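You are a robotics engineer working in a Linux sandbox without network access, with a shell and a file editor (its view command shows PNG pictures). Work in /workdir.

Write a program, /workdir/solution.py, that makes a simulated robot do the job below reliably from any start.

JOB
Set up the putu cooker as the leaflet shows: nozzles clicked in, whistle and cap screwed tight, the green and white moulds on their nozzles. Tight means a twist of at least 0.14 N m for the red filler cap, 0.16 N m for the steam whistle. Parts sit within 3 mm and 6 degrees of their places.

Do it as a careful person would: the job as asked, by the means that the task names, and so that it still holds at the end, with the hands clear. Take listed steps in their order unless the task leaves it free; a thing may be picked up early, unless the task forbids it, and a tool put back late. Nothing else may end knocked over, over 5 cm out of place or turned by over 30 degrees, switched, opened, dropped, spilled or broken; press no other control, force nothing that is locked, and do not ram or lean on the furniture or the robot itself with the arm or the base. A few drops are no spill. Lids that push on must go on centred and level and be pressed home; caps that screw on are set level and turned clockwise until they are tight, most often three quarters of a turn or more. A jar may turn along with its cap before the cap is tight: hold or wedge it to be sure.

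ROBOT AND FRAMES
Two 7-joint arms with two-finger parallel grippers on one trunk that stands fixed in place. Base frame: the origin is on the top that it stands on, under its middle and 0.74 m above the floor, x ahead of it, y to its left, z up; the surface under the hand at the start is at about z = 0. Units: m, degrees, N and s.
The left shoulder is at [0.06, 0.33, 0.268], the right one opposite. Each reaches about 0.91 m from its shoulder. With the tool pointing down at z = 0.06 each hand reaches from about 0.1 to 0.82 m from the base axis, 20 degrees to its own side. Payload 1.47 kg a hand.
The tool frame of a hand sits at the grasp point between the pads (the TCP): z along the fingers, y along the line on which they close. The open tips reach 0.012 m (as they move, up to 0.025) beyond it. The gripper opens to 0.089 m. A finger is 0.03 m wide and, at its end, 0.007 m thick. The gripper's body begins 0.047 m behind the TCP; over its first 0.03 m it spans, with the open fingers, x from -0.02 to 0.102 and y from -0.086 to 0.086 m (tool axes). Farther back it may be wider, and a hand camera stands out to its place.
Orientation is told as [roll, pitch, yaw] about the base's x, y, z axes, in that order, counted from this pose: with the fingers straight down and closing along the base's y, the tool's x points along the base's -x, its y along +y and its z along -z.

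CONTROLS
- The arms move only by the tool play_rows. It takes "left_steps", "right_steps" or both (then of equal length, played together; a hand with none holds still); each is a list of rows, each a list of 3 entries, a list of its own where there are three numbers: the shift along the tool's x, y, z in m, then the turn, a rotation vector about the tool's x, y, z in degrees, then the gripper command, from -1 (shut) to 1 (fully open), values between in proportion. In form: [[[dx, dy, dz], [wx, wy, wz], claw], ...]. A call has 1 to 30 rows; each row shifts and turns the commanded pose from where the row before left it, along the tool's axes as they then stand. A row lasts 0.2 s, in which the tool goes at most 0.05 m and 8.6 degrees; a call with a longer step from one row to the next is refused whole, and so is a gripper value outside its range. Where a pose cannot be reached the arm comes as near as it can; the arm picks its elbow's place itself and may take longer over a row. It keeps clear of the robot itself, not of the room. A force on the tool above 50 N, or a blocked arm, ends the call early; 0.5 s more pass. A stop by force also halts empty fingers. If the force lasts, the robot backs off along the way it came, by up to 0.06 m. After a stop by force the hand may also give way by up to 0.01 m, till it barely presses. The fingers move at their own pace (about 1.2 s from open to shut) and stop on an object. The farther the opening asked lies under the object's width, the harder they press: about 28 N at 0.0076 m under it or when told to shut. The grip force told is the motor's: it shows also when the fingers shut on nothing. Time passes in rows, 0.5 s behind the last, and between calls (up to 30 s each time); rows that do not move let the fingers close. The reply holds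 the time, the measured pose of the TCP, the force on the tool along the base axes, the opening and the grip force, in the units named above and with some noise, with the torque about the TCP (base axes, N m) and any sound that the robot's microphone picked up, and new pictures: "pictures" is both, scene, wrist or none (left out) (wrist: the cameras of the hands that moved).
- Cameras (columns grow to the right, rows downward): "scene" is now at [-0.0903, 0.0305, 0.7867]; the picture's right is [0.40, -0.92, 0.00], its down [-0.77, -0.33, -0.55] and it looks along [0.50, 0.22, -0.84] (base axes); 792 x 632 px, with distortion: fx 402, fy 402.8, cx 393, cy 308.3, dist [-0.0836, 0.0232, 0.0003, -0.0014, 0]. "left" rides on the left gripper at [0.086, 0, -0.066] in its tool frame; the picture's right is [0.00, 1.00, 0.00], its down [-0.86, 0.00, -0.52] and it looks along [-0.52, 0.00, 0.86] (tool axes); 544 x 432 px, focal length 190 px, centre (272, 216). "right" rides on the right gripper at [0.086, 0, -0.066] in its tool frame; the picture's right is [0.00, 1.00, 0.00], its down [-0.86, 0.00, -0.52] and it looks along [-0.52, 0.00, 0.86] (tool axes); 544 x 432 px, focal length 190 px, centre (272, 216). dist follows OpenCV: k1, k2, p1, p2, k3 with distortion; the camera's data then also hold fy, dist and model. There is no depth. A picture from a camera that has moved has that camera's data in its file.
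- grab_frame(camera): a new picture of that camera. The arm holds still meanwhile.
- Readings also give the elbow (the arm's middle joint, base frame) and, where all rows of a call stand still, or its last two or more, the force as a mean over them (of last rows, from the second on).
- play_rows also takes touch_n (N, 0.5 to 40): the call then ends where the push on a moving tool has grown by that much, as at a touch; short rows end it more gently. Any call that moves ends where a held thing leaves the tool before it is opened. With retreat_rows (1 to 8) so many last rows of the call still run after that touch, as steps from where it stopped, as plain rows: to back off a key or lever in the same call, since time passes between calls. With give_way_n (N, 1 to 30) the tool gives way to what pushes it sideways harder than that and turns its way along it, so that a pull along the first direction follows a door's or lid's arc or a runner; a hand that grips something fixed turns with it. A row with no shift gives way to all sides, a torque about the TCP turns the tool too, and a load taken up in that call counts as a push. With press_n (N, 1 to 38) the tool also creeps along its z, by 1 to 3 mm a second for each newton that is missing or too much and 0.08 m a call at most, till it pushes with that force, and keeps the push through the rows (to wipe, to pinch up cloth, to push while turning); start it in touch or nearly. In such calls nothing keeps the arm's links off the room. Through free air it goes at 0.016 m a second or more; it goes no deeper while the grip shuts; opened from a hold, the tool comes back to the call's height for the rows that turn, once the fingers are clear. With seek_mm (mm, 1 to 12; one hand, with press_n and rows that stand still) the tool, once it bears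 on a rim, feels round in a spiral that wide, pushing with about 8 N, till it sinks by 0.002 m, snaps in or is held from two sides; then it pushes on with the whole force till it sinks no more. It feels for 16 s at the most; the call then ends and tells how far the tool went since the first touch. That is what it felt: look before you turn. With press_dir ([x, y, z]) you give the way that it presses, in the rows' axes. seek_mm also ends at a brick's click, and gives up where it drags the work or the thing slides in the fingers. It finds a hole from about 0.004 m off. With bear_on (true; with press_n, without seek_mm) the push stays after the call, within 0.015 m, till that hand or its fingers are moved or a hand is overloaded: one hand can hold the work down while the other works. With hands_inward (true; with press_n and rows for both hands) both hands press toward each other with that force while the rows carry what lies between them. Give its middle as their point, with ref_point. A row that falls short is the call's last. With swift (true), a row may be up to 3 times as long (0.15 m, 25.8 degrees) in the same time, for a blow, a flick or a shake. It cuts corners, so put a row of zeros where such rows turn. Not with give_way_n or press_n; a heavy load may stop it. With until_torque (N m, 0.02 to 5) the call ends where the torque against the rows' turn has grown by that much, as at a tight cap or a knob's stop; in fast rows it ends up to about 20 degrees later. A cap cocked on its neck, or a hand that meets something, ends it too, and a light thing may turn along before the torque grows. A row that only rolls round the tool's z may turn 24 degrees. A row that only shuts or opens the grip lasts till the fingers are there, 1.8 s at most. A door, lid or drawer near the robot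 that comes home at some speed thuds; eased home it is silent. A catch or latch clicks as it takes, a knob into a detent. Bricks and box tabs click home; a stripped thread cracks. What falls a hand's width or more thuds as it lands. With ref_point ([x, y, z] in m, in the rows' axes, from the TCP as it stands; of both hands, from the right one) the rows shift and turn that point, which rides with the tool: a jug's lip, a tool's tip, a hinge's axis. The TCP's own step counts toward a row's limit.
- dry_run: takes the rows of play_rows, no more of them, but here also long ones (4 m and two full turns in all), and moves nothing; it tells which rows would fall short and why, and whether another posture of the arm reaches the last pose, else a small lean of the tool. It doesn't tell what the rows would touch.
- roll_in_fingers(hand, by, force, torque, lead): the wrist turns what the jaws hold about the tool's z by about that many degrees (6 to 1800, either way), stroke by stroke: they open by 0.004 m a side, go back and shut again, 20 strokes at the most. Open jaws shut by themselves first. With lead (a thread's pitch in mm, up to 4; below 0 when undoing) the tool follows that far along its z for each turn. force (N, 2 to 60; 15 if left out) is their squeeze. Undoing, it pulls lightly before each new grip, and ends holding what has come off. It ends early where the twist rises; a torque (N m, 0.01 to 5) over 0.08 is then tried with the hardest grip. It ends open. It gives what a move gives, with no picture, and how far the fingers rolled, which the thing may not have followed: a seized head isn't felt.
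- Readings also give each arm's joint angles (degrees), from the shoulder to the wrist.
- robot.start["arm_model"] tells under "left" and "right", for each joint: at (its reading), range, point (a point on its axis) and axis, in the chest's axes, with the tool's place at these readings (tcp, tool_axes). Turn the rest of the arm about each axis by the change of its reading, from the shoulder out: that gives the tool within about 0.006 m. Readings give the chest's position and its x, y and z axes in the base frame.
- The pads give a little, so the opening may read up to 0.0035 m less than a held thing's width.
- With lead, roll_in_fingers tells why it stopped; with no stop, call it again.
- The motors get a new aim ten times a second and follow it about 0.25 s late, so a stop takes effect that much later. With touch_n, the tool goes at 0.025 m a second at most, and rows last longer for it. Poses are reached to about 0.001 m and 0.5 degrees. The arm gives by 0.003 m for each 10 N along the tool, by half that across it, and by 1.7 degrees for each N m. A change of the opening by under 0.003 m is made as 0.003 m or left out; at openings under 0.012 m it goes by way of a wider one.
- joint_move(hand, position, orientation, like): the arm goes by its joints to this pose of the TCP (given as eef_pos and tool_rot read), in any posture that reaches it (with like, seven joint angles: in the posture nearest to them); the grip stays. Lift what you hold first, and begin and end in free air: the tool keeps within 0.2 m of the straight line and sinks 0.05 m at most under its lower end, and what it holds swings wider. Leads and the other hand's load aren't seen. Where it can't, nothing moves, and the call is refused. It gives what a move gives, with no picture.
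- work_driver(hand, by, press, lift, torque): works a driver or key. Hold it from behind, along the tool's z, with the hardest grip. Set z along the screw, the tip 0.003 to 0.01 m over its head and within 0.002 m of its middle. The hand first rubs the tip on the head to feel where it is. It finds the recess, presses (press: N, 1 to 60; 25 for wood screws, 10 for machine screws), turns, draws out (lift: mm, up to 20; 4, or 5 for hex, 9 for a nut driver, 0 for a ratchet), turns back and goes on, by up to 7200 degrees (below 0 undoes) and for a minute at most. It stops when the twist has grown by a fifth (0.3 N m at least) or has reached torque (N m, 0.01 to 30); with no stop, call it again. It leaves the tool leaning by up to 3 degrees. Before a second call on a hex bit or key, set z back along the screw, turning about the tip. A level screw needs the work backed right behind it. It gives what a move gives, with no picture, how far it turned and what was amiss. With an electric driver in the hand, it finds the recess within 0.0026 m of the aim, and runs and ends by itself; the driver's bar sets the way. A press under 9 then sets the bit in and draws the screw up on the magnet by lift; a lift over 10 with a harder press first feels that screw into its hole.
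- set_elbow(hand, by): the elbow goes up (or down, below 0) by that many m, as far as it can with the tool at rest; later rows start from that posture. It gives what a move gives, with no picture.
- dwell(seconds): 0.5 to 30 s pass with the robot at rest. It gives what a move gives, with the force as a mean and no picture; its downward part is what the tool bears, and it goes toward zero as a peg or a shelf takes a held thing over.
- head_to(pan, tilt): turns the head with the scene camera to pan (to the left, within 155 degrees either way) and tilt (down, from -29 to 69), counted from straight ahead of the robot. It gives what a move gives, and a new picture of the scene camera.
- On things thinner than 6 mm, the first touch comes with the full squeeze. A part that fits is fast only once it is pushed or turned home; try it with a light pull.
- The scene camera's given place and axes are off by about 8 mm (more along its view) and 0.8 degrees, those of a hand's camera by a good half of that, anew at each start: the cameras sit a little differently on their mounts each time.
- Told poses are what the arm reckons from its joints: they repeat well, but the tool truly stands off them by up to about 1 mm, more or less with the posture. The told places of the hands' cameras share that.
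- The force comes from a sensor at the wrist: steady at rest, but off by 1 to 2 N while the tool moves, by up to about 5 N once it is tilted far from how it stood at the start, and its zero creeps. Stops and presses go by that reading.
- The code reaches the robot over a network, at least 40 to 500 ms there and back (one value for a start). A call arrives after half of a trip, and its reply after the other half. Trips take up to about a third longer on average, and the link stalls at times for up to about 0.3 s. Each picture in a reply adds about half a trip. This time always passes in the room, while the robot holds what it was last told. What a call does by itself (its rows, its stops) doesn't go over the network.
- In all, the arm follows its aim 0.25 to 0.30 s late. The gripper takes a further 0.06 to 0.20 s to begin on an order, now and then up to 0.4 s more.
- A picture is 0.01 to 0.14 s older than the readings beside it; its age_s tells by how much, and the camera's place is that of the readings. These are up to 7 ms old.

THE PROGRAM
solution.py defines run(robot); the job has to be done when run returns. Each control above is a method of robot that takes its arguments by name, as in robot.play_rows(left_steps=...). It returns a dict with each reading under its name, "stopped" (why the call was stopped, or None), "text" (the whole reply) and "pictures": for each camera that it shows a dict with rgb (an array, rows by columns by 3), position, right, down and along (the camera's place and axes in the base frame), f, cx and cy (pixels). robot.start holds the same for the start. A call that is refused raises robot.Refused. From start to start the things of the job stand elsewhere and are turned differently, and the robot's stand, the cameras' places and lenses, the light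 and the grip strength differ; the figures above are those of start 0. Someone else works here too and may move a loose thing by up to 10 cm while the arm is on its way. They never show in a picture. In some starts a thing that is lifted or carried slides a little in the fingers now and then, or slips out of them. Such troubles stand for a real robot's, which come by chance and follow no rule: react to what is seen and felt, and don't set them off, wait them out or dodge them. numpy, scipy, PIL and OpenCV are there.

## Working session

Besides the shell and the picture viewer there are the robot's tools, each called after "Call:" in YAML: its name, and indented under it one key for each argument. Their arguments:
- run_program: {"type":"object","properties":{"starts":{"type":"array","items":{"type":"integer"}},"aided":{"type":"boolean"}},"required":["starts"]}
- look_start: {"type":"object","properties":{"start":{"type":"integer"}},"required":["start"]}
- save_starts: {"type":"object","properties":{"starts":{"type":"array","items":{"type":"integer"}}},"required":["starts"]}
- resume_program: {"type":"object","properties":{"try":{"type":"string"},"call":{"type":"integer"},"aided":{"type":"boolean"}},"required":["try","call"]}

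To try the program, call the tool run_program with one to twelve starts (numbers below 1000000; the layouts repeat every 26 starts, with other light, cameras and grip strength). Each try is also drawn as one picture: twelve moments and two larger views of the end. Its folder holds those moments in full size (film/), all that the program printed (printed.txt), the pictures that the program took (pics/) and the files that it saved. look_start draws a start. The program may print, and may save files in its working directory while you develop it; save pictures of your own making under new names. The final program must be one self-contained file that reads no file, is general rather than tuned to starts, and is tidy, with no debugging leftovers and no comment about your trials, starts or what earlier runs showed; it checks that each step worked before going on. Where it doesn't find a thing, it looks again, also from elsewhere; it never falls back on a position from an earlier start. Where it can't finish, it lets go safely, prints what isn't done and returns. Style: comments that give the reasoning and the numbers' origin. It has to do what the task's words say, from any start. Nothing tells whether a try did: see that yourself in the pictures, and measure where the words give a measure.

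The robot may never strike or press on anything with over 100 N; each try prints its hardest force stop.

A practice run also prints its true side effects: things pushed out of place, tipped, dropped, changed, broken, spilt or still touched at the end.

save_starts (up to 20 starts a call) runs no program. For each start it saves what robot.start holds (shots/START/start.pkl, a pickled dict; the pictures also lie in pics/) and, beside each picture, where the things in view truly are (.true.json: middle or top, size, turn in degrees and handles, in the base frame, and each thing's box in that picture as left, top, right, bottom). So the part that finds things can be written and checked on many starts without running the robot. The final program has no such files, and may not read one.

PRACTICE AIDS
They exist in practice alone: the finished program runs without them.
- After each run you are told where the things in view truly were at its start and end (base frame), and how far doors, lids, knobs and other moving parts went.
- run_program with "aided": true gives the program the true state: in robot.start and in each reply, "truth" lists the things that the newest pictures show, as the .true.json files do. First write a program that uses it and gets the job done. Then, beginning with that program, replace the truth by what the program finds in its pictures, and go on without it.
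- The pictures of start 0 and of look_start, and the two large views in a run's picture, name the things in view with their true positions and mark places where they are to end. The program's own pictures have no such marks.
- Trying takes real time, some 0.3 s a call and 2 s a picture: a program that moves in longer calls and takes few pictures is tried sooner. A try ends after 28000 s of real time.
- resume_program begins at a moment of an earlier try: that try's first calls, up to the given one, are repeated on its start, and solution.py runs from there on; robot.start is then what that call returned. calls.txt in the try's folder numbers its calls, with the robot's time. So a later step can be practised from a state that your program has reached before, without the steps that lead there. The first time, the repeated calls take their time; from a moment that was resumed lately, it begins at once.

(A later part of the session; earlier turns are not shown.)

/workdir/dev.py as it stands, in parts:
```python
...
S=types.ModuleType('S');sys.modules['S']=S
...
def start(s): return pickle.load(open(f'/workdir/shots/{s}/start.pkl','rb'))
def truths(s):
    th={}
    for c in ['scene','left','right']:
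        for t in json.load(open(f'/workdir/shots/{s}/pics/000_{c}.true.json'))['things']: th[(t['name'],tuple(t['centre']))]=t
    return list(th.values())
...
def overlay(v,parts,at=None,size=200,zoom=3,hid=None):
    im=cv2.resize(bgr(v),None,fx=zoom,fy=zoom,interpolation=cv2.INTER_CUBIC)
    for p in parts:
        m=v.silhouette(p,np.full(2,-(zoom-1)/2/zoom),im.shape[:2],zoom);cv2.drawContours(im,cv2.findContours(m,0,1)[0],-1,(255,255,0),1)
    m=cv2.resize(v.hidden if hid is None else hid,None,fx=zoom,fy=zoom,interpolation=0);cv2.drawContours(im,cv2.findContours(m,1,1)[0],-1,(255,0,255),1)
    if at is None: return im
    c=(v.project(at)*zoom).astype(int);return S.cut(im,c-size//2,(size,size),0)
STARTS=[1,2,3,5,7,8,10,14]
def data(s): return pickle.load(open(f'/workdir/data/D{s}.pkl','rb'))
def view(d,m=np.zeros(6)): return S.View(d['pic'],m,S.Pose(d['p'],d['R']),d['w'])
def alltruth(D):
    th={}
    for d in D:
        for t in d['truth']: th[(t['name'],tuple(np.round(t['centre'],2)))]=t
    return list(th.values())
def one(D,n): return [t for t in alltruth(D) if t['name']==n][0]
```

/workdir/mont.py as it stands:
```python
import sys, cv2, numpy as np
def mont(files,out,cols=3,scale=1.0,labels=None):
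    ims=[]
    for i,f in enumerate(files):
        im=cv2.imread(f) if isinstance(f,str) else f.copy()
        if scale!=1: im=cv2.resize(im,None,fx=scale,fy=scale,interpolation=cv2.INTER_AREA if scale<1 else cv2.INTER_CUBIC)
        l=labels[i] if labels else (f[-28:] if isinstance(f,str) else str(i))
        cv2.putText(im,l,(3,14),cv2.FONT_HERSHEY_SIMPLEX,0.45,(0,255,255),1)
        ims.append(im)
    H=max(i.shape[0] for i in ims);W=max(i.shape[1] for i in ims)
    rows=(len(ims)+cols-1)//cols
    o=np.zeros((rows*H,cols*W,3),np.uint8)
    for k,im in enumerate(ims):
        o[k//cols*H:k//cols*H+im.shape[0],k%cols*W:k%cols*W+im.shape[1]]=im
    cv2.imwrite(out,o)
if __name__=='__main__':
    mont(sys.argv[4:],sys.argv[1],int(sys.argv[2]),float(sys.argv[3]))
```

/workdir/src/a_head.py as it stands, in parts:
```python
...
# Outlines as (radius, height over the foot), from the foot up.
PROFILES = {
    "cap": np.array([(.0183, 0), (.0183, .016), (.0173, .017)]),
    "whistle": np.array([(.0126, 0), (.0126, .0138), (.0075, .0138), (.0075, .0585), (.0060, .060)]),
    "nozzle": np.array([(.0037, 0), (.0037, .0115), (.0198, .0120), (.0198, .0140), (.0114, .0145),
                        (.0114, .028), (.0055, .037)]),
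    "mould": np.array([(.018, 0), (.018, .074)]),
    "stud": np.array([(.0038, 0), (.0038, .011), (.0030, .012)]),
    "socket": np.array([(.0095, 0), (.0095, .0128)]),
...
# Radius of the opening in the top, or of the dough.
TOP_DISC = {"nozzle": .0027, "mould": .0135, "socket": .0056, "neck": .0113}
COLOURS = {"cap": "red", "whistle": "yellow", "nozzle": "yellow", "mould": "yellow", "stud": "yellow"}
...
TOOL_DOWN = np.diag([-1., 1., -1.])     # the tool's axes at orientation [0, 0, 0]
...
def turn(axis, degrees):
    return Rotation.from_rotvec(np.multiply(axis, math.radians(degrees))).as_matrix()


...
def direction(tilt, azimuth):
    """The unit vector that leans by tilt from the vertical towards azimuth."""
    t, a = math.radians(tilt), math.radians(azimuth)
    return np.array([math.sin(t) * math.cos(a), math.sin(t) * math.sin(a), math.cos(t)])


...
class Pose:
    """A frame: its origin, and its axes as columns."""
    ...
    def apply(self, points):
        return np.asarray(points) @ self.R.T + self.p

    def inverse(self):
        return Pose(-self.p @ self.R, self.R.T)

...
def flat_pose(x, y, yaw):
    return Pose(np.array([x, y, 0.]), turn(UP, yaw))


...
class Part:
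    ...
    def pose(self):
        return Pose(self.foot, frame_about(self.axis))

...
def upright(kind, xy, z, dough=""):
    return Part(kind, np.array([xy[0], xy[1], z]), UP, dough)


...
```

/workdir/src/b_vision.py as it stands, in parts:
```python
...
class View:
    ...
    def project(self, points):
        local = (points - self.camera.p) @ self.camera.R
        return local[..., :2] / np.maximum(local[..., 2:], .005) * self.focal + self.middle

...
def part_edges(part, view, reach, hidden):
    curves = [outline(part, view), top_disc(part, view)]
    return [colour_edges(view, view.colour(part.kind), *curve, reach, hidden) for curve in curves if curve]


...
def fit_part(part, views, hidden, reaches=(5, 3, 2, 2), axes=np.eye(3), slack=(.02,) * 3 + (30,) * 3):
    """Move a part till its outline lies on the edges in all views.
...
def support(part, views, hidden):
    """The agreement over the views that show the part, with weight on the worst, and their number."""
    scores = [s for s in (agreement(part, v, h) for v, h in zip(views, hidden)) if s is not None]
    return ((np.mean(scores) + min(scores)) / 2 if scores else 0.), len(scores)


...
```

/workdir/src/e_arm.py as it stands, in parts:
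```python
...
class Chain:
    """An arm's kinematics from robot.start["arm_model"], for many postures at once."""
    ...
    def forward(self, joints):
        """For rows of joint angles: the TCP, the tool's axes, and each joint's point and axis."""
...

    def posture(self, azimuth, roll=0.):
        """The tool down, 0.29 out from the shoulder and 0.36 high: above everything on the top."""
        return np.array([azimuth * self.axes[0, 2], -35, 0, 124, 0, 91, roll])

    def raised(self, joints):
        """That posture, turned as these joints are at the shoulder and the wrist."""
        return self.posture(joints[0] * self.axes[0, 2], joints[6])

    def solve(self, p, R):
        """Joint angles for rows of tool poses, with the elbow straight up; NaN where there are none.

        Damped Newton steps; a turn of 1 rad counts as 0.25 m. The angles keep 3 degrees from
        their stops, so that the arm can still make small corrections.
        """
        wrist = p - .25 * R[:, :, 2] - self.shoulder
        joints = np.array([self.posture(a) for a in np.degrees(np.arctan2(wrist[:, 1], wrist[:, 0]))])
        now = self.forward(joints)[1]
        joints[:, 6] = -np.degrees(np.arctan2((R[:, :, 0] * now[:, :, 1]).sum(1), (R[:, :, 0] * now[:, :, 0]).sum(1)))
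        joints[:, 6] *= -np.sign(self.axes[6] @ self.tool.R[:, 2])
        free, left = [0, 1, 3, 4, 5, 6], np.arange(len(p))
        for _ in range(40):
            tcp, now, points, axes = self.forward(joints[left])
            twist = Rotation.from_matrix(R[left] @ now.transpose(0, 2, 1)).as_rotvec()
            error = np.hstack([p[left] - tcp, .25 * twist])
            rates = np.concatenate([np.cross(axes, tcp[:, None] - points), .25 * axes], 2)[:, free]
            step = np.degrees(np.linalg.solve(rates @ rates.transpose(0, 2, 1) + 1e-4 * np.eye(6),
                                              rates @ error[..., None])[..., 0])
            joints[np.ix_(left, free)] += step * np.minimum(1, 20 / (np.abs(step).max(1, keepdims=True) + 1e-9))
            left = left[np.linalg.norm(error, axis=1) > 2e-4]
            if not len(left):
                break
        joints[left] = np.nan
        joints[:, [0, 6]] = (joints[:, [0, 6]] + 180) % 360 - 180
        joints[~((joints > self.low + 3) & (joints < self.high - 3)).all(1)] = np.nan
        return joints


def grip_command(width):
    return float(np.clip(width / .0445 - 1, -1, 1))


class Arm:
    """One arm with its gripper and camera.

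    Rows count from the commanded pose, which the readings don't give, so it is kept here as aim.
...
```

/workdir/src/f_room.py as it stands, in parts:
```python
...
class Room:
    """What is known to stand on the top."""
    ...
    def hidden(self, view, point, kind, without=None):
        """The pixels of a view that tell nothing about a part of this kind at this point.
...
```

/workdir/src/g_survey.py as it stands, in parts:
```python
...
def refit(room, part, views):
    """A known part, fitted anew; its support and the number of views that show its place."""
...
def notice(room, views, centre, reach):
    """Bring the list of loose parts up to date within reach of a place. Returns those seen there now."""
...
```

View /workdir/m.png

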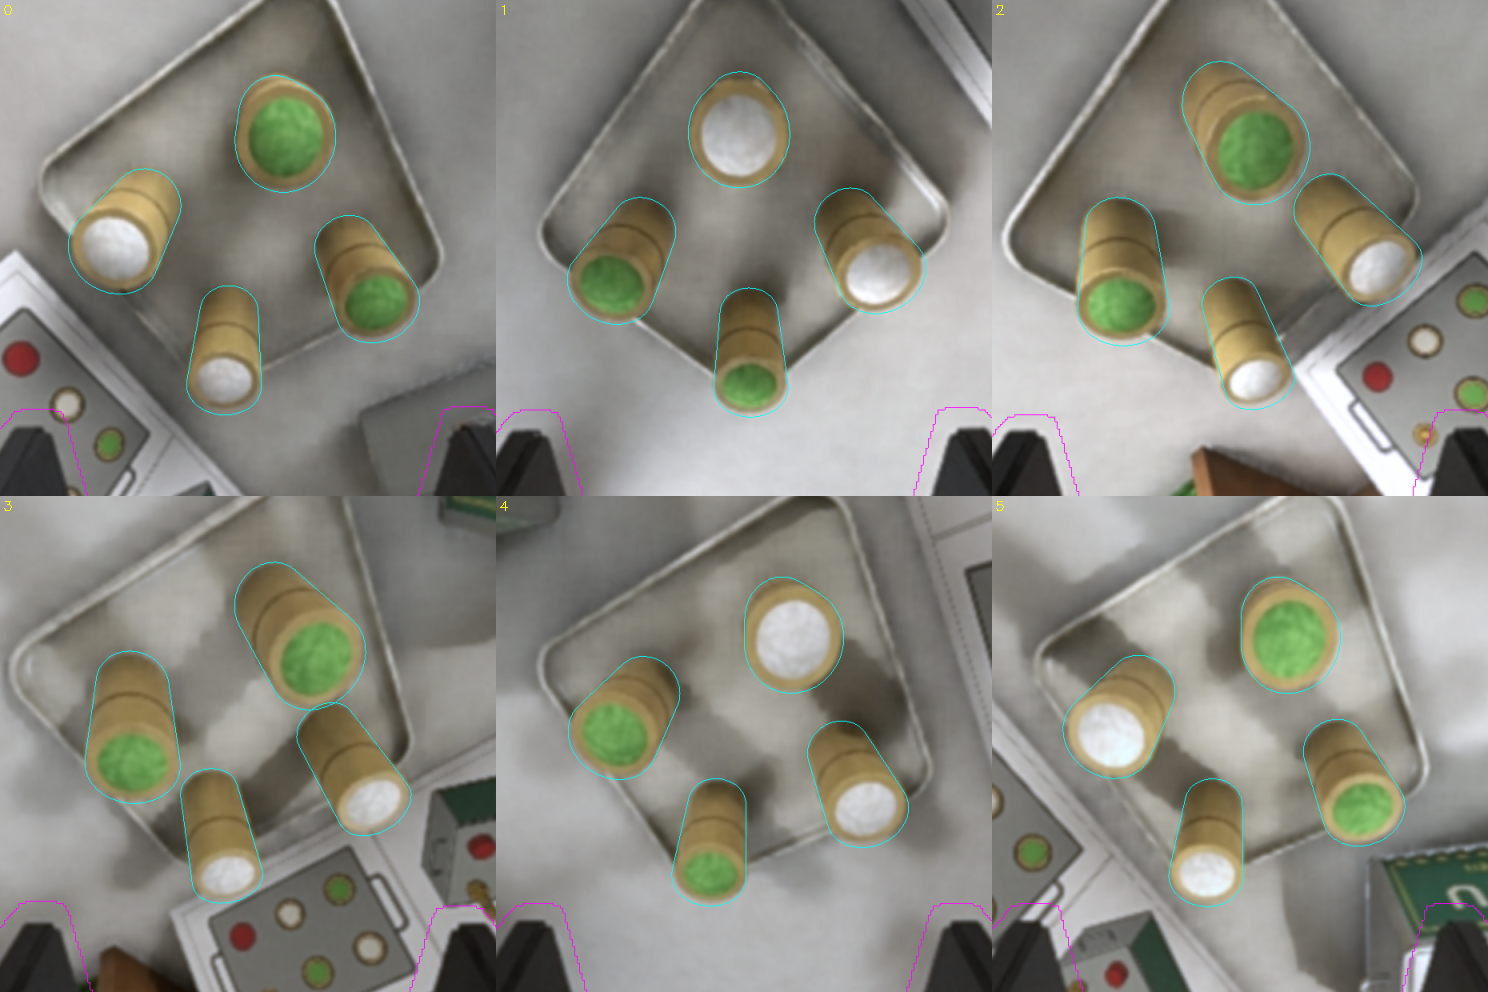

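```bash
cd /workdir && cat > t9.py <<'EOF'
from dev import *
from scipy.optimize import least_squares
cal=pickle.load(open('data/mounts.pkl','rb'))
KIND={'steam nozzle':'nozzle','steam whistle':'whistle','red filler cap':'cap'}
# collect fits per kind
items={k:[] for k in S.SEAT_Z}
for s in STARTS:
    D=data(s);b=one(D,'nozzle board');m=cal[s,'left'][0];room=S.Room([np.array([.06,.33,.268]),np.array([.06,-.33,.268])]);room.boiler=S.Pose(*cal[s,'left'][1:])
    room.board=S.flat_pose(*b['centre'][:2],b['yaw']);room.back=.555
    T=[t for t in alltruth(D) if t['name'].startswith(('steam','red f','bamboo'))]
    V=[view(d,m) for d in D if d['tag']=='board'];S.notice(room,V,room.board.p,.22)
    for k in range(6):
        V=[view(d,m) for d in D if d['tag']==f'part{k}']
        if not V: continue
        c=V[0].tool.apply(S.HAND_CAMERA+S.direction(30,180)*.16);P=S.notice(room,V,c,.03)
        for p in P:
            t=min(T,key=lambda t:np.linalg.norm(p.centre-t['centre']))
            items[p.kind].append((s,p,V,[room.hidden(v,p.centre,p.kind,p) for v in V],t))
    d=[d for d in D if d['tag']=='tray'];V=[view(x,cal[s,x['hand']][0]) for x in d]
    room.loose=[S.upright('mould',t['centre'],.005) for t in T if 'bamboo' in t['name']]
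    for p in room.loose[:2]:
        t=min(T,key=lambda t:np.linalg.norm(p.centre-t['centre']))
        items['mould'].append((s,p,V,[room.hidden(v,p.centre,p.kind,p) for v in V],t))
for k in items:
    print(k,len(items[k]))
    for s,p,V,H,t in items[k]: print('  ',s,((p.centre-t['centre'])*1e3).round(1),round(p.tilt,1),t['tilt'],len(V),t['foot_top_z'],round(S.support(p,V,H)[0],2))
import copyreg
slim={k:[(s,(p.kind,p.foot,p.axis),[(v.__dict__|{'told':(v.told.p,v.told.R),'camera':(v.camera.p,v.camera.R),'tool':(v.tool.p,v.tool.R)}) for v in V][:0],t) for s,p,V,H,t in L] for k,L in items.items()}
def tune(kind,make,x0):
    x=np.array(x0,float);L=[list(e) for e in items[kind]]
    for it in range(5):
        prof,disc=make(x);S.PROFILES[kind]=np.array(prof)
        if disc: S.TOP_DISC[kind]=disc
        rows=[]
        for e in L:
            s,p,V,H,t=e
            if t['tilt']==0:
                p=S.upright(kind,p.foot,t['foot_top_z'][0]);p=S.fit_part(p,V,H,(3,2),slack=(.02,.02,0,0,0,0))
            else: p=S.fit_part(p,V,H,(3,2))
            e[1]=p
            for v,h in zip(V,H):
                for j,E in enumerate(S.part_edges(p,v,2.5,h)):
                    loc=p.pose.inverse().apply(E.points);r=np.hypot(loc[:,0],loc[:,1]);
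                    rows.append((p,E,loc,r,j))
        base=np.array(prof)
        # each edge point as a blend of two profile corners
        def blend(r,z):
            best=None;out=[]
            for ri,zi in zip(r,z):
                c=[]
                for i in range(len(base)-1):
                    d=base[i+1]-base[i];u=np.clip(((np.array([ri,zi])-base[i])@d)/(d@d),0,1);c.append((np.linalg.norm(base[i]+u*d-[ri,zi]),i,u))
                out.append(min(c)[1:])
            return np.array(out).reshape(-1,2)
        B=[blend(r,loc[:,2]) for p,E,loc,r,j in rows]
        def res(y):
            pr,dc=make(y);pr=np.array(pr);o=[]
            for (p,E,loc,r,j),b in zip(rows,B):
                if not len(r): continue
                if j==1: rz=np.tile([dc,pr[-1,1]],(len(r),1))
                else: i=b[:,0].astype(int);u=b[:,1:];rz=pr[i]*(1-u)+pr[i+1]*u
                pts=p.pose.apply(np.column_stack([loc[:,:2]/r[:,None]*rz[:,:1],rz[:,1]]))
                o.append(((E.view.project(pts)-E.seen)*E.normal).sum(1))
            return np.concatenate(o+[(y-x0)/.001*2])
        r=least_squares(res,x,loss='cauchy',f_scale=.7,x_scale=1e-3);x=r.x
        print(kind,(x*1e3).round(2),round(float(np.median(np.abs(r.fun))),3),len(r.fun))
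tune('mould',lambda x:([(x[0],0),(x[1],x[2])],x[3]),np.array([.018,.018,.070,.0135]))
tune('cap',lambda x:([(x[0],0),(x[0],x[1]),(x[2],x[3])],None),np.array([.0183,.016,.0173,.017]))
tune('nozzle',lambda x:([(x[0],0),(x[0],x[1]-.0005),(x[2],x[1]),(x[2],x[3]),(x[4],x[3]+.0005),(x[5],x[6]),(x[7],x[8])],x[9]),np.array([.0037,.012,.0198,.014,.0114,.0114,.028,.0055,.037,.0027]))
tune('whistle',lambda x:([(x[0],0),(x[0],x[1]),(x[2],x[1]+1e-5),(x[2],x[3]),(x[4],x[5])],None),np.array([.0126,.0138,.0075,.0585,.006,.060]))
EOF
time python3 t9.py
```

```text
cap 8
   1 [-0.2 -1.   0.2] 0.0 0 2 [0.01, 0.027] 0.95
   2 [-0.8  0.1  0.3] 31.5 30 2 [-0.003, 0.036] 0.99
   3 [-0.3  0.1 -0.3] 0.0 0 2 [0.01, 0.027] 0.91
   5 [-0.   0.3  0.3] 0.0 0 2 [0.01, 0.027] 0.92
   7 [ 0.3 -0.1  0.4] 0.0 0 2 [0.01, 0.027] 0.95
   8 [-1.  -0.4  0.4] 0.0 0 2 [0.01, 0.027] 0.91
   10 [ 0.5 -0.3  0.1] 0.0 0 2 [0.01, 0.027] 0.92
   14 [-0.1 -0.2  0.7] 0.0 0 2 [0.01, 0.027] 0.94
whistle 8
   1 [-0.2  0.2  0.7] 83.7 83 3 [0.0, 0.035] 0.83
   2 [0.3 0.8 0.9] 100.8 99 3 [0.003, 0.039] 0.73
   3 [-0.3 -0.7 -0.3] 113.2 111 3 [-0.009, 0.043] 0.77
   5 [ 0.4 -0.6  1. ] 104.1 104 3 [-0.001, 0.04] 0.62
   7 [-0.  -0.6  1.2] 97.8 97 3 [0.004, 0.039] 0.72
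   8 [-0.9 -0.5  0.5] 96.9 96 3 [0.0, 0.041] 0.72
   10 [0.5 0.1 0.6] 98.4 97 3 [0.004, 0.039] 0.8
   14 [-0.  -0.3  1.3] 98.3 98 3 [0.004, 0.039] 0.74
nozzle 32
   1 [-0.3 -0.4  1.7] 34.1 35 2 [-0.002, 0.055] 0.63
   1 [-0.1 -0.3  0.2] 0.0 0 3 [0.01, 0.047] 0.75
   1 [-0.8 -0.5  0.5] 0.0 0 2 [0.01, 0.047] 0.85
   1 [ 0.6 -0.1  1.3] 35.1 35 3 [-0.012, 0.045] 0.7
   2 [-0.1  0.1  0.3] 0.0 0 2 [0.01, 0.047] 0.78
   2 [ 0.3 -0.4  1.1] 0.0 0 3 [0.01, 0.047] 0.59
   2 [0.8 0.3 1.4] 0.0 0 2 [0.01, 0.047] 0.76
   2 [0.3 0.2 1.2] 0.0 0 3 [0.0, 0.037] 0.7
   3 [ 0.2 -0.1 -0.4] 0.0 0 2 [0.0, 0.037] 0.73
   3 [-0.4  0.1  1.2] 33.5 35 3 [-0.004, 0.058] 0.68
   3 [-0.9 -0.3  0.6] 0.0 0 2 [0.01, 0.047] 0.77
   3 [0.3 0.2 0. ] 0.0 0 3 [0.01, 0.047] 0.82
   5 [-0.6 -0.2  0.9] 0.0 0 2 [0.01, 0.047] 0.89
   5 [ 0.4 -0.1  0.2] 0.0 0 3 [0.01, 0.047] 0.85
   5 [0.2 0.  0.7] 0.0 0 2 [0.01, 0.047] 0.85
   5 [-0.3 -0.5  0.4] 0.0 0 3 [0.01, 0.047] 0.92
   7 [-0.3 -0.5  0.8] 0.0 0 2 [0.01, 0.047] 0.8
   7 [ 0.4 -0.3  0.7] 0.0 0 3 [0.01, 0.047] 0.72
   7 [0.8 0.1 1.1] 0.0 0 2 [0.0, 0.037] 0.57
   7 [0.3 0.1 0.3] 0.0 0 3 [0.01, 0.047] 0.69
   8 [-0.  -0.3 -2.1] 0.0 0 2 [0.0, 0.037] 0.7
   8 [-0.3 -0.5 -0.2] 0.0 0 3 [0.0, 0.037] 0.78
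   8 [-1.3 -1.  -0.3] 0.0 0 2 [0.0, 0.037] 0.7
   8 [-0.5 -0.5  1.1] 34.9 35 3 [-0.002, 0.055] 0.74
   10 [-0.7 -0.7  0.5] 0.0 0 2 [0.01, 0.047] 0.69
   10 [-0.3 -0.1  0.6] 0.0 0 3 [0.01, 0.047] 0.83
   10 [-0.3 -0.4 -0.6] 0.0 0 2 [0.01, 0.047] 0.71
   10 [-0.8  0.1  0.1] 0.0 0 3 [0.01, 0.047] 0.69
   14 [ 0.7  0.5 -0.1] 0.0 0 2 [0.0, 0.037] 0.82
   14 [ 0.1 -0.4  0.6] 0.0 0 3 [0.01, 0.047] 0.71
   14 [0.8 0.2 0.4] 0.0 0 2 [0.0, 0.037] 0.63
   14 [-0.  -0.5  0.5] 0.0 0 3 [0.01, 0.047] 0.64
mould 16
   1 [ 0.  0. -0.] 0.0 0 3 [0.005, 0.079] 0.7
   1 [ 0.  0. -0.] 0.0 0 3 [0.005, 0.079] 0.61
   2 [ 0.  0. -0.] 0.0 0 3 [0.005, 0.079] 0.6
   2 [ 0.  0. -0.] 0.0 0 3 [0.005, 0.079] 0.71
   3 [ 0.  0. -0.] 0.0 0 3 [0.005, 0.079] 0.61
   3 [ 0.  0. -0.] 0.0 0 3 [0.005, 0.079] 0.64
   5 [ 0.  0. -0.] 0.0 0 3 [0.005, 0.079] 0.74
   5 [ 0.  0. -0.] 0.0 0 3 [0.005, 0.079] 0.71
   7 [ 0.  0. -0.] 0.0 0 3 [0.005, 0.079] 0.69
   7 [ 0.  0. -0.] 0.0 0 3 [0.005, 0.079] 0.71
   8 [ 0.  0. -0.] 0.0 0 3 [0.005, 0.079] 0.66
   8 [ 0.  0. -0.] 0.0 0 3 [0.005, 0.079] 0.6
   10 [ 0.  0. -0.] 0.0 0 3 [0.005, 0.079] 0.74
   10 [ 0.  0. -0.] 0.0 0 3 [0.005, 0.079] 0.79
   14 [ 0.  0. -0.] 0.0 0 3 [0.005, 0.079] 0.78
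   14 [ 0.  0. -0.] 0.0 0 3 [0.005, 0.079] 0.81
mould [17.61 17.88 70.61 13.39] 0.314 7069
mould [17.55 17.88 70.65 13.39] 0.302 7072
mould [17.55 17.88 70.65 13.39] 0.3 7066
mould [17.54 17.88 70.65 13.39] 0.3 7066
mould [17.54 17.88 70.65 13.39] 0.3 7067
cap [18.26 16.28 18.12 16.48] 0.315 1900
cap [18.25 16.35 18.45 16.06] 0.305 2228
cap [18.25 16.33 18.53 15.92] 0.299 2260
cap [18.25 16.31 18.54 15.9 ] 0.296 2265
cap [18.25 16.3  18.54 15.89] 0.296 2267
nozzle [ 3.66 14.05 19.81 14.32 11.46 11.14 28.21  5.26 37.63  2.16] 0.423 11229
nozzle [ 3.99 14.52 19.85 14.54 11.55 11.19 28.06  5.21 37.71  2.18] 0.398 13918
nozzle [ 4.18 14.65 19.86 14.65 11.48 11.19 28.1   5.21 37.73  2.18] 0.397 13991
nozzle [ 4.32 14.69 19.86 14.68 11.46 11.19 28.12  5.2  37.75  2.18] 0.399 14002
nozzle [ 4.6  14.7  19.87 14.7  11.43 11.19 28.14  5.2  37.75  2.18] 0.398 14017
whistle [12.92 13.68  7.56 58.14  5.77 59.92] 0.472 3003
whistle [12.98 13.54  7.57 57.77  5.62 59.81] 0.455 2978
whistle [13.01 13.45  7.57 57.45  5.43 59.81] 0.447 2983
whistle [13.02 13.39  7.58 57.17  5.37 59.79] 0.439 2955
whistle [13.03 13.35  7.59 56.91  5.35 59.77] 0.438 2959
real	1m30.094s
user	1m33.031s
sys	0m1.292s
```

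```bash
cd /workdir && python3 - <<'EOF'
import re
s=open('src/a_head.py').read()
old=s[s.index('PROFILES = {'):s.index('    "stud":')]
new='''PROFILES = {
    "cap": np.array([(.0183, 0), (.0183, .0163)]),
    "whistle": np.array([(.0130, 0), (.0130, .0134), (.0076, .0135), (.0076, .0570), (.0054, .0598)]),
    "nozzle": np.array([(.0040, 0), (.0042, .0130), (.0198, .0135), (.0198, .0153), (.0114, .0157),
                        (.0112, .0281), (.0052, .0376)]),
    "mould": np.array([(.0177, 0), (.0179, .0706)]),
'''
s=s.replace(old,new).replace('"nozzle": .0027, "mould": .0135','"nozzle": .0022, "mould": .0134')
open('src/a_head.py','w').write(s)
EOF
cat > t10.py <<'EOF'
from dev import *
cal=pickle.load(open('data/mounts.pkl','rb'));ims=[]
for s in (1,3,8):
    D=data(s);b=one(D,'nozzle board');m=cal[s,'left'][0];room=S.Room([np.array([.06,.33,.268]),np.array([.06,-.33,.268])]);room.boiler=S.Pose(*cal[s,'left'][1:])
    room.board=S.flat_pose(*b['centre'][:2],b['yaw']);room.back=.555
    T=[t for t in alltruth(D) if t['name'].startswith(('steam','red f','bamboo'))]
    V=[view(d,m) for d in D if d['tag']=='board'];S.notice(room,V,room.board.p,.22)
    for k in range(6):
        V=[view(d,m) for d in D if d['tag']==f'part{k}']
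        if not V: continue
        c=V[0].tool.apply(S.HAND_CAMERA+S.direction(30,180)*.16);P=S.notice(room,V,c,.03)
        for p in P:
            t=min(T,key=lambda t:np.linalg.norm(p.centre-t['centre']))
            print(s,p.kind,((p.centre-t['centre'])*1e3).round(1),round(p.tilt,1),t['tilt'],round(S.refit(room,p,V)[1],2))
            if p.tilt>10:
                for v in V: ims.append(overlay(v,[p],p.centre,size=380,zoom=5))
mont(ims[:20],'m.png',5,.8)
EOF
python3 t10.py
```

```text
1 nozzle [-0.  -0.1  0.7] 35.4 35 0.72
1 nozzle [-0.1 -0.2 -0.4] 0.0 0 0.85
1 nozzle [-0.7 -0.5  0.3] 0.0 0 0.87
1 nozzle [ 0.3 -0.5  0.6] 35.1 35 0.77
1 cap [-0.2 -1.  -0.6] 0.0 0 0.97
1 whistle [-0.2  0.   0.7] 83.2 83 0.83
3 nozzle [-0.1 -0.3  0.4] 34.5 35 0.76
3 nozzle [-0.6 -0.3  0.3] 0.0 0 0.85
3 nozzle [ 0.3  0.3 -0.3] 0.0 0 0.91
3 cap [-0.2  0.1 -1. ] 0.0 0 0.91
3 whistle [-0.1 -0.7 -0.3] 112.7 111 0.82
8 nozzle [-0.3 -0.5 -2.4] 0.0 0 0.72
8 nozzle [-0.4 -0.5 -0.3] 0.0 0 0.83
8 nozzle [-1.3 -0.9 -0.6] 0.0 0 0.72
8 nozzle [-0.7 -0.2  0.5] 35.8 35 0.83
8 cap [-0.7 -0.8 -0.1] 8.4 0 0.96
8 whistle [-0.8 -0.3  0.6] 96.7 96 0.7
```

View /workdir/m.png

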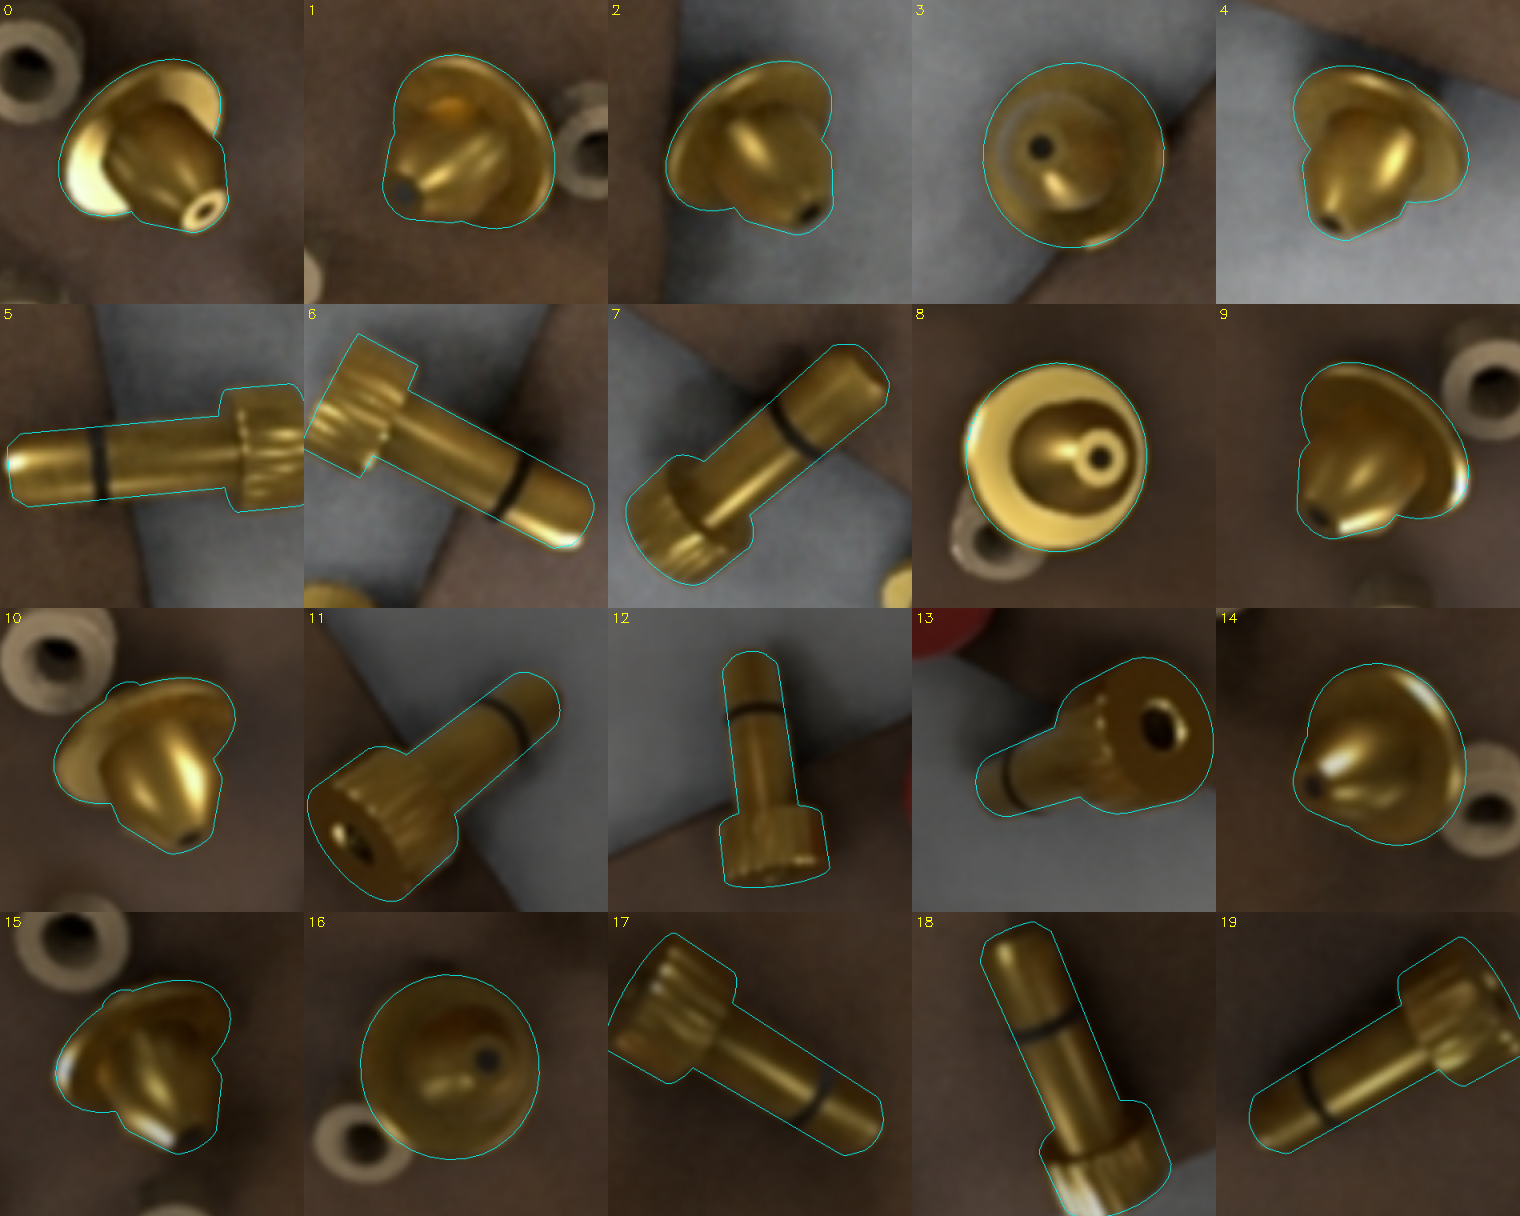

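```bash
cd /workdir && cat > t11.py <<'EOF'
from dev import *
for s in range(16):
    st=start(s);T=truths(s);ch={h:S.Chain(st,h) for h in ('left','right')}
    b=[t for t in T if t['name']=='putu boiler'][0];B=S.flat_pose(*b['centre'][:2],b['yaw'])
    P=B.apply([(*xy,.115) for xy in [S.NECK,S.STUD]+S.SOCKETS])
    r={h:np.linalg.norm((P-ch[h].shoulder)[:,:2],axis=1) for h in ch}
    ok=np.isfinite(ch['left'].solve(P,np.tile(S.turn(S.UP,90)@S.TOOL_DOWN,(6,1,1)))[:,0])
    M=np.array([t['centre'] for t in T if 'bamboo' in t['name']]);
    m={h:np.linalg.norm((M-ch[h].shoulder)[:,:2],axis=1).round(2) if len(M) else None for h in ch}
    print(s,b['centre'][:2],b['yaw'],'L',r['left'].min().round(2),r['left'].max().round(2),ok.all(),'R',r['right'].min().round(2),r['right'].max().round(2),'moulds L',m['left'].max() if len(M) else '', 'R',m['right'].min() if len(M) else '',m['right'].max() if len(M) else '')
print(ch['left'].low,ch['left'].high)
for z in (.03,.06,.115,.2,.3):
    rr=np.arange(.1,.9,.01);P=np.column_stack([.06+rr,0*rr+.33,0*rr+z]);ok=np.isfinite(ch['left'].solve(P,np.tile(S.TOOL_DOWN,(len(rr),1,1))@S.turn(S.UP,90))[:,0]);print(z,rr[ok].min(),rr[ok].max())
EOF
python3 t11.py
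```

```text
0 [0.381, 0.149] 88.0 L 0.3 0.44 True R 0.49 0.66 moulds L 0.62 R 0.37 0.48
1 [0.349, 0.036] -91.0 L 0.33 0.5 True R 0.38 0.55 moulds L 0.73 R 0.33 0.43
2 [0.344, 0.082] -93.0 L 0.3 0.46 True R 0.42 0.58 moulds L 0.67 R 0.34 0.45
3 [0.377, 0.14] -93.0 L 0.3 0.45 True R 0.48 0.65 moulds L 0.65 R 0.36 0.46
4 [0.377, 0.131] -93.0 L 0.31 0.45 True R 0.48 0.64 moulds L 0.65 R 0.38 0.49
5 [0.341, 0.04] -22.0 L 0.32 0.49 True R 0.41 0.53 moulds L 0.71 R 0.35 0.45
6 [0.345, 0.131] -88.0 L 0.27 0.43 True R 0.46 0.62 moulds L 0.64 R 0.37 0.47
7 [0.368, 0.095] -85.0 L 0.31 0.47 True R 0.44 0.61 moulds L 0.67 R 0.35 0.45
8 [0.239, 0.479] -88.0 L 0.16 0.31 False R 0.75 0.91 moulds L 0.28 R 0.53 0.64
9 [0.361, 0.138] -90.0 L 0.29 0.44 True R 0.47 0.64 moulds L 0.65 R 0.38 0.49
10 [0.331, 0.001] 177.0 L 0.35 0.5 True R 0.35 0.5 moulds L 0.76 R 0.29 0.39
11 [0.355, 0.138] -93.0 L 0.28 0.43 True R 0.47 0.64 moulds L 0.64 R 0.37 0.46
12 [0.39, 0.049] -90.0 L 0.36 0.52 True R 0.42 0.58 moulds L 0.72 R 0.33 0.43
13 [0.383, 0.048] -89.0 L 0.35 0.51 True R 0.42 0.58 moulds L 0.73 R 0.34 0.45
14 [0.375, 0.105] -169.0 L 0.31 0.47 True R 0.45 0.62 moulds L 0.63 R 0.37 0.48
15 [0.363, 0.132] -160.0 L 0.29 0.44 True R 0.47 0.63 moulds L 0.65 R 0.37 0.48
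[-175. -116. -175.   -3. -175.  -95. -175.] [175. 118. 175. 181. 175. 178. 175.]
0.03 0.22999999999999995 0.7199999999999996
0.06 0.22999999999999995 0.7199999999999996
0.115 0.19999999999999996 0.7099999999999996
0.2 0.1 0.6999999999999996
0.3 0.1 0.6599999999999997
```

```bash
cd /workdir && cat > t12.py <<'EOF'
from dev import *
from scipy.optimize import least_squares
st=start(8);ch=S.Chain(st,'left');print(ch.points,ch.axes,ch.rest)
T=truths(8);b=[t for t in T if t['name']=='putu boiler'][0];B=S.flat_pose(*b['centre'][:2],b['yaw'])
for t in T: print(t['name'],t['centre'],t['yaw'],t['tilt'])
for r in (.26,.22,.21,.2):
    print(r,ch.solve(np.array([[.06+r,.33,.115]]),(S.TOOL_DOWN@S.turn(S.UP,90))[None]).round())
P=B.apply([(*xy,.115) for xy in [S.NECK,S.STUD]+S.SOCKETS]);print(P,np.linalg.norm((P-ch.shoulder)[:,:2],axis=1))
rng=np.random.default_rng(0);out=[]
for k in range(150):
    q0=rng.uniform(ch.low+4,ch.high-4)
    def f(q):
        p,R=ch.forward(q[None])[:2];return np.r_[p[0]-P[0],.25*(R[0][:,2]+S.UP)]
    r=least_squares(f,q0,bounds=(ch.low+2,ch.high-2),max_nfev=60)
    if r.cost<1e-7: out.append(np.r_[r.x.round(),ch.forward(r.x[None])[2][0,3].round(2)])
out=np.array(out);print(len(out));print(out[np.argsort(np.abs(out[:,2]))][:40])
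EOF
python3 t12.py
```

```text
[[0.0601 0.3299 0.268 ]
 [0.0601 0.3299 0.268 ]
 [0.0554 0.2579 0.552 ]
 [0.0567 0.3088 0.5649]
 [0.0659 0.6549 0.6232]
 [0.0659 0.6549 0.6232]
 [0.0681 0.7307 0.526 ]] [[ 0.      0.     -1.    ]
 [-0.9979  0.0646  0.    ]
 [ 0.0159  0.2457 -0.9692]
 [-0.9996  0.0281 -0.0093]
 [-0.0286 -0.998   0.0559]
 [-0.9996  0.0286 -0.0002]
 [-0.0002  0.0026  1.    ]] [-86.29 -14.26  -2.16 107.45  -0.52  86.95  91.64]
putu boiler [0.239, 0.479, 0.052] -88.0 0
bamboo mould of green dough [0.217, 0.259, 0.042] -88.0 0
bamboo mould of white dough [0.297, 0.262, 0.042] -88.0 0
bamboo mould of white dough [0.3, 0.182, 0.042] -88.0 0
bamboo mould of green dough [0.22, 0.179, 0.042] -88.0 0
steam nozzle [0.342, 0.861, 0.019] -147.0 0
steam nozzle [0.035, 0.743, 0.019] -78.0 0
steam nozzle [0.09, 0.914, 0.019] -93.0 0
steam nozzle [0.178, 0.785, 0.027] -142.0 35
red filler cap [0.128, 0.655, 0.019] 106.0 0
steam whistle [0.231, 0.694, 0.021] 7.0 96
banana leaf bundle [0.505, -0.11, 0.164] -91.0 0
banana leaf bundle [0.505, -0.11, 0.012] -89.0 0
leaflet [0.483, 0.315, 0.133] -95.0 0
mould tray [0.259, 0.22, 0.007] -88.0 0
nozzle board [0.185, 0.775, 0.012] -90.0 0
0.26 [[ -0. -34.   0. 167.  -0.  46.  90.]]
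0.22 [[ -0. -46.   0. 174.  -0.  52.  90.]]
0.21 [[ -0. -50.   0. 175.  -0.  55.  90.]]
0.2 [[ -0. -54.   0. 177.  -0.  57.  90.]]
[[0.1995 0.4056 0.115 ]
 [0.2867 0.4086 0.115 ]
 [0.2765 0.5524 0.115 ]
 [0.279  0.4804 0.115 ]
 [0.1965 0.5496 0.115 ]
 [0.199  0.4776 0.115 ]] [0.1587 0.2399 0.3103 0.2656 0.2586 0.2028]
105
[[ -46.    -22.     13.    158.   -173.    -43.     68.      0.03    0.28    0.56]
 [ -47.    -22.     14.    158.   -173.    -43.    112.      0.03    0.28    0.56]
 [ -47.    -22.     14.    158.   -172.    -43.    170.      0.03    0.28    0.56]
 [ -50.    -22.     16.    158.   -172.    -43.    172.      0.03    0.27    0.56]
 [  -5.    -22.    -17.    158.    171.    -43.   -173.     -0.01    0.34    0.56]
 [ -53.    -22.     18.    158.   -170.    -43.     38.      0.03    0.27    0.56]
 [  -4.    -22.    -18.    158.    170.    -43.    -26.     -0.01    0.34    0.56]
 [  -0.    -23.    -21.    158.    168.    -44.   -173.     -0.01    0.35    0.56]
 [   3.    -23.    -23.    159.    167.    -44.   -173.     -0.01    0.35    0.56]
 [ -60.    -23.     23.    159.   -167.    -44.    164.      0.04    0.26    0.56]
 [   5.    -24.    -24.    159.    166.    -44.    173.     -0.01    0.36    0.56]
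 [ -64.    -24.     26.    159.   -165.    -44.    168.      0.05    0.25    0.55]
 [ -70.    -26.     30.    159.   -162.    -45.   -172.      0.06    0.24    0.55]
 [ -69.    -25.     30.    159.   -162.    -45.   -146.      0.05    0.24    0.55]
 [  13.    -26.    -30.    159.    162.    -45.     86.     -0.02    0.38    0.55]
 [ -71.    -26.     31.    159.   -162.    -45.    171.      0.06    0.24    0.55]
 [ -72.    -26.     31.    159.   -161.    -45.    161.      0.06    0.24    0.55]
 [  19.    -27.    -34.    159.    159.    -46.   -153.     -0.02    0.39    0.55]
 [  24.    -30.    -38.    160.    156.    -47.   -173.     -0.03    0.4     0.54]
 [ -83.    -30.     38.    160.   -155.    -47.    150.      0.08    0.22    0.54]
 [ -85.    -31.     40.    160.   -154.    -48.    164.      0.08    0.21    0.54]
 [  32.    -33.    -42.    161.    151.    -49.    155.     -0.03    0.43    0.53]
 [ -94.    -36.     45.    161.   -148.    -51.    -75.      0.11    0.19    0.53]
 [ -96.    -38.     46.    162.   -146.    -52.    120.      0.11    0.18    0.52]
 [ -67.    -90.     46.    179.     46.     91.   -170.     -0.02    0.05    0.31]
 [ -68.    -91.     47.    179.     47.     91.   -168.     -0.02    0.04    0.3 ]
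 [  11.    -91.    -47.    179.    -47.     92.   -156.     -0.22    0.43    0.3 ]
 [  42.    -40.    -47.    162.    144.    -53.    173.     -0.03    0.47    0.52]
 [  11.    -91.    -47.    179.    -47.     91.    119.     -0.22    0.42    0.3 ]
 [  11.    -91.    -47.    179.    -47.     91.   -148.     -0.22    0.42    0.3 ]
 [ -98.    -39.     47.    162.   -144.    -53.   -100.      0.12    0.18    0.52]
 [  11.    -91.    -47.    179.    -47.     92.   -124.     -0.22    0.43    0.3 ]
 [ -67.    -90.     47.    179.     47.     91.   -173.     -0.02    0.04    0.3 ]
 [ -69.    -92.     48.    179.     48.     93.   -171.     -0.01    0.04    0.29]
 [  12.    -92.    -48.    179.    -48.     93.    173.     -0.22    0.43    0.29]
 [  15.    -95.    -50.    178.    -50.     97.    -59.     -0.21    0.45    0.27]
 [-108.    -48.     52.    164.   -137.    -59.    166.      0.16    0.16    0.49]
 [ -74.    -97.     52.    178.     52.     99.    120.      0.02    0.04    0.26]
 [  56.    -53.    -54.    165.    134.    -63.   -157.     -0.03    0.53    0.47]
 [  23.   -104.    -54.    177.    -55.    105.     77.     -0.19    0.48    0.23]]
```

View /workdir/shots/8/pics/000_scene.png

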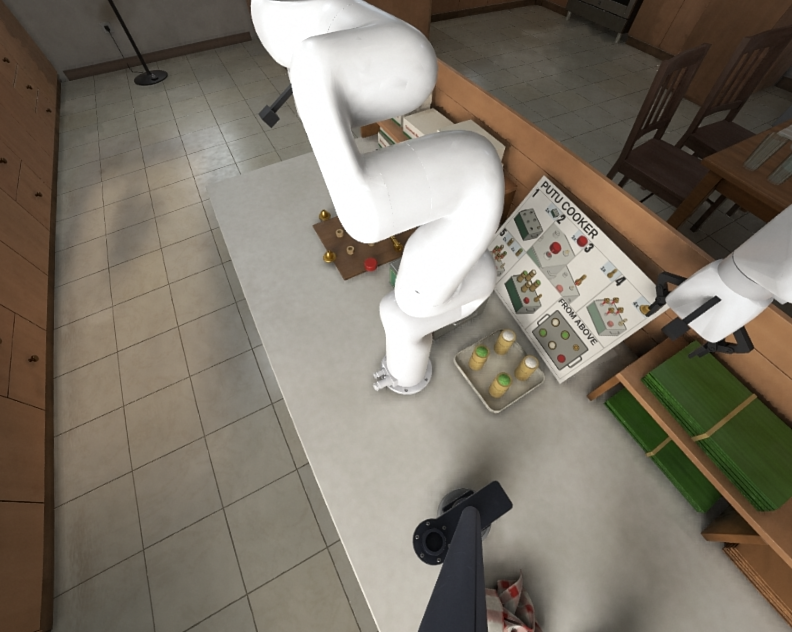

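```bash
cd /workdir && python3 - <<'EOF'
s=open('src/e_arm.py').read()
old=s[s.index('    def posture(self'):s.index('def grip_command')]
new='''    def raised(self, joints):
        """The tool down, about 0.3 out and 0.35 high, above everything on the top; turned as these joints are."""
        if abs(joints[4]) > 120:
            return np.array([joints[0], -35, joints[2], 128, joints[4], -80, joints[6]])
        return np.array([joints[0], -35, 0, 124, 0, 91, joints[6]])

    def seeds(self, p, R, flipped):
        """Postures from which to solve for rows of tool poses.

        Within 0.23 of its shoulder the arm can point the tool down only with the forearm rolled
        over. That roll ends at 175 degrees, so the elbow then swings aside a little.
        """
        wrist = p - .25 * R[:, :, 2] - self.shoulder
        joints = np.tile([-50., -30, J3, 160, -155, -48, 0] if flipped else [0., -35, 0, 124, 0, 91, 0], (len(p), 1))
        joints[:, 0] += np.degrees(np.arctan2(wrist[:, 1], wrist[:, 0])) * self.axes[0, 2]
        now = self.forward(joints)[1]
        roll = np.arctan2((R[:, :, 0] * now[:, :, 1]).sum(1), (R[:, :, 0] * now[:, :, 0]).sum(1))
        joints[:, 6] = np.degrees(roll) * np.sign(self.axes[6] @ self.tool.R[:, 2])
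        return joints

    def solve(self, p, R, seeds):
        """Joint angles for rows of tool poses, near the seeds and with their third joint; NaN where there are none.

        Damped Newton steps; a turn of 1 rad counts as 0.25 m. The angles keep 3 degrees from
        their stops, so that the arm can still make small corrections.
        """
        joints, R = np.array(np.broadcast_to(seeds, (len(p), 7))), np.broadcast_to(R, (len(p), 3, 3))
        free, left = [0, 1, 3, 4, 5, 6], np.flatnonzero(np.isfinite(joints[:, 0]))
        for _ in range(40):
            if not len(left):
                break
            tcp, now, points, axes = self.forward(joints[left])
            twist = Rotation.from_matrix(R[left] @ now.transpose(0, 2, 1)).as_rotvec()
            error = np.hstack([p[left] - tcp, .25 * twist])
            rates = np.concatenate([np.cross(axes, tcp[:, None] - points), .25 * axes], 2)[:, free]
            step = np.degrees(np.linalg.solve(rates @ rates.transpose(0, 2, 1) + 1e-4 * np.eye(6),
                                              rates @ error[..., None])[..., 0])
            joints[np.ix_(left, free)] += step * np.minimum(1, 20 / (np.abs(step).max(1, keepdims=True) + 1e-9))
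            left = left[np.linalg.norm(error, axis=1) > 2e-4]
        joints[left] = np.nan
        joints[:, [0, 6]] = (joints[:, [0, 6]] + 180) % 360 - 180
        joints[~((joints > self.low + 3) & (joints < self.high - 3)).all(1)] = np.nan
        return joints

    def follow(self, joints, p, R):
        """The same for the ends of short straight moves from these postures; NaN where a joint would jump."""
        ends = self.solve(p, R, joints)
        ends[~(np.abs(ends - joints) < 60).all(1)] = np.nan
        return ends


'''
open('src/e_arm.py','w').write(s.replace(old,new))
EOF
cat > t13.py <<'EOF'
from dev import *
ch=S.Chain(start(8),'left')
for j3 in (25,35,45,60,80):
    S.J3=j3;print(j3)
    for z in (.03,.115,.2,.3):
        rr=np.arange(.1,.41,.03);P=np.column_stack([.06+rr,0*rr+.33,0*rr+z]);R=np.tile(S.TOOL_DOWN@S.turn(S.UP,90),(len(rr),1,1))
        q=ch.solve(P,R,ch.seeds(P,R,True));print('  ',z,q[:,4].round(),q[2].round())
EOF
python3 t13.py
```

```text
25
   0.03 [-161. -169.   nan   nan   nan   nan   nan   nan   nan   nan   nan] [nan nan nan nan nan nan nan]
   0.115 [-159. -162. -166. -170.   nan   nan   nan   nan   nan   nan   nan] [ -34.  -24.   25.  158. -166.  -44. -111.]
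   0.2 [-158. -161. -164. -167. -171.   nan   nan   nan   nan   nan   nan] [ -41.  -35.   25.  150. -164.  -63. -117.]
   0.3 [  nan -161. -164. -167. -170.   nan   nan   nan   nan   nan   nan] [ -51.  -40.   25.  136. -164.  -82. -123.]
35
   0.03 [-150. -162.   nan   nan   nan   nan   nan   nan   nan   nan   nan] [nan nan nan nan nan nan nan]
   0.115 [-148. -152. -158. -165. -171.   nan   nan   nan   nan   nan   nan] [ -49.  -28.   35.  159. -158.  -46. -122.]
   0.2 [  nan -150. -155. -160. -165. -171.   nan   nan   nan   nan   nan] [ -61.  -43.   35.  152. -155.  -68. -134.]
   0.3 [  nan   nan   nan -158. -164. -168.   nan   nan   nan   nan   nan] [nan nan nan nan nan nan nan]
45
   0.03 [  nan -152. -170.   nan   nan   nan   nan   nan   nan   nan   nan] [ -50.   -6.   45.  162. -170.  -23. -104.]
   0.115 [-135. -140. -148. -157. -167.   nan   nan   nan   nan   nan   nan] [ -65.  -36.   45.  161. -148.  -51. -138.]
   0.2 [  nan   nan   nan -149. -158. -166.   nan   nan   nan   nan   nan] [nan nan nan nan nan nan nan]
   0.3 [  nan   nan   nan   nan -151. -162. -170.   nan   nan   nan   nan] [nan nan nan nan nan nan nan]
60
   0.03 [  nan -127. -159.   nan   nan   nan   nan   nan   nan   nan   nan] [ -69.  -10.   60.  162. -159.  -24. -119.]
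   0.115 [  nan   nan   nan -133. -154.   nan   nan   nan   nan   nan   nan] [nan nan nan nan nan nan nan]
   0.2 [  nan   nan   nan   nan   nan -147. -168.   nan   nan   nan   nan] [nan nan nan nan nan nan nan]
   0.3 [nan nan nan nan nan nan nan nan nan nan nan] [nan nan nan nan nan nan nan]
80
   0.03 [nan nan nan nan nan nan nan nan nan nan nan] [nan nan nan nan nan nan nan]
   0.115 [nan nan nan nan nan nan nan nan nan nan nan] [nan nan nan nan nan nan nan]
   0.2 [nan nan nan nan nan nan nan nan nan nan nan] [nan nan nan nan nan nan nan]
   0.3 [nan nan nan nan nan nan nan nan nan nan nan] [nan nan nan nan nan nan nan]
```

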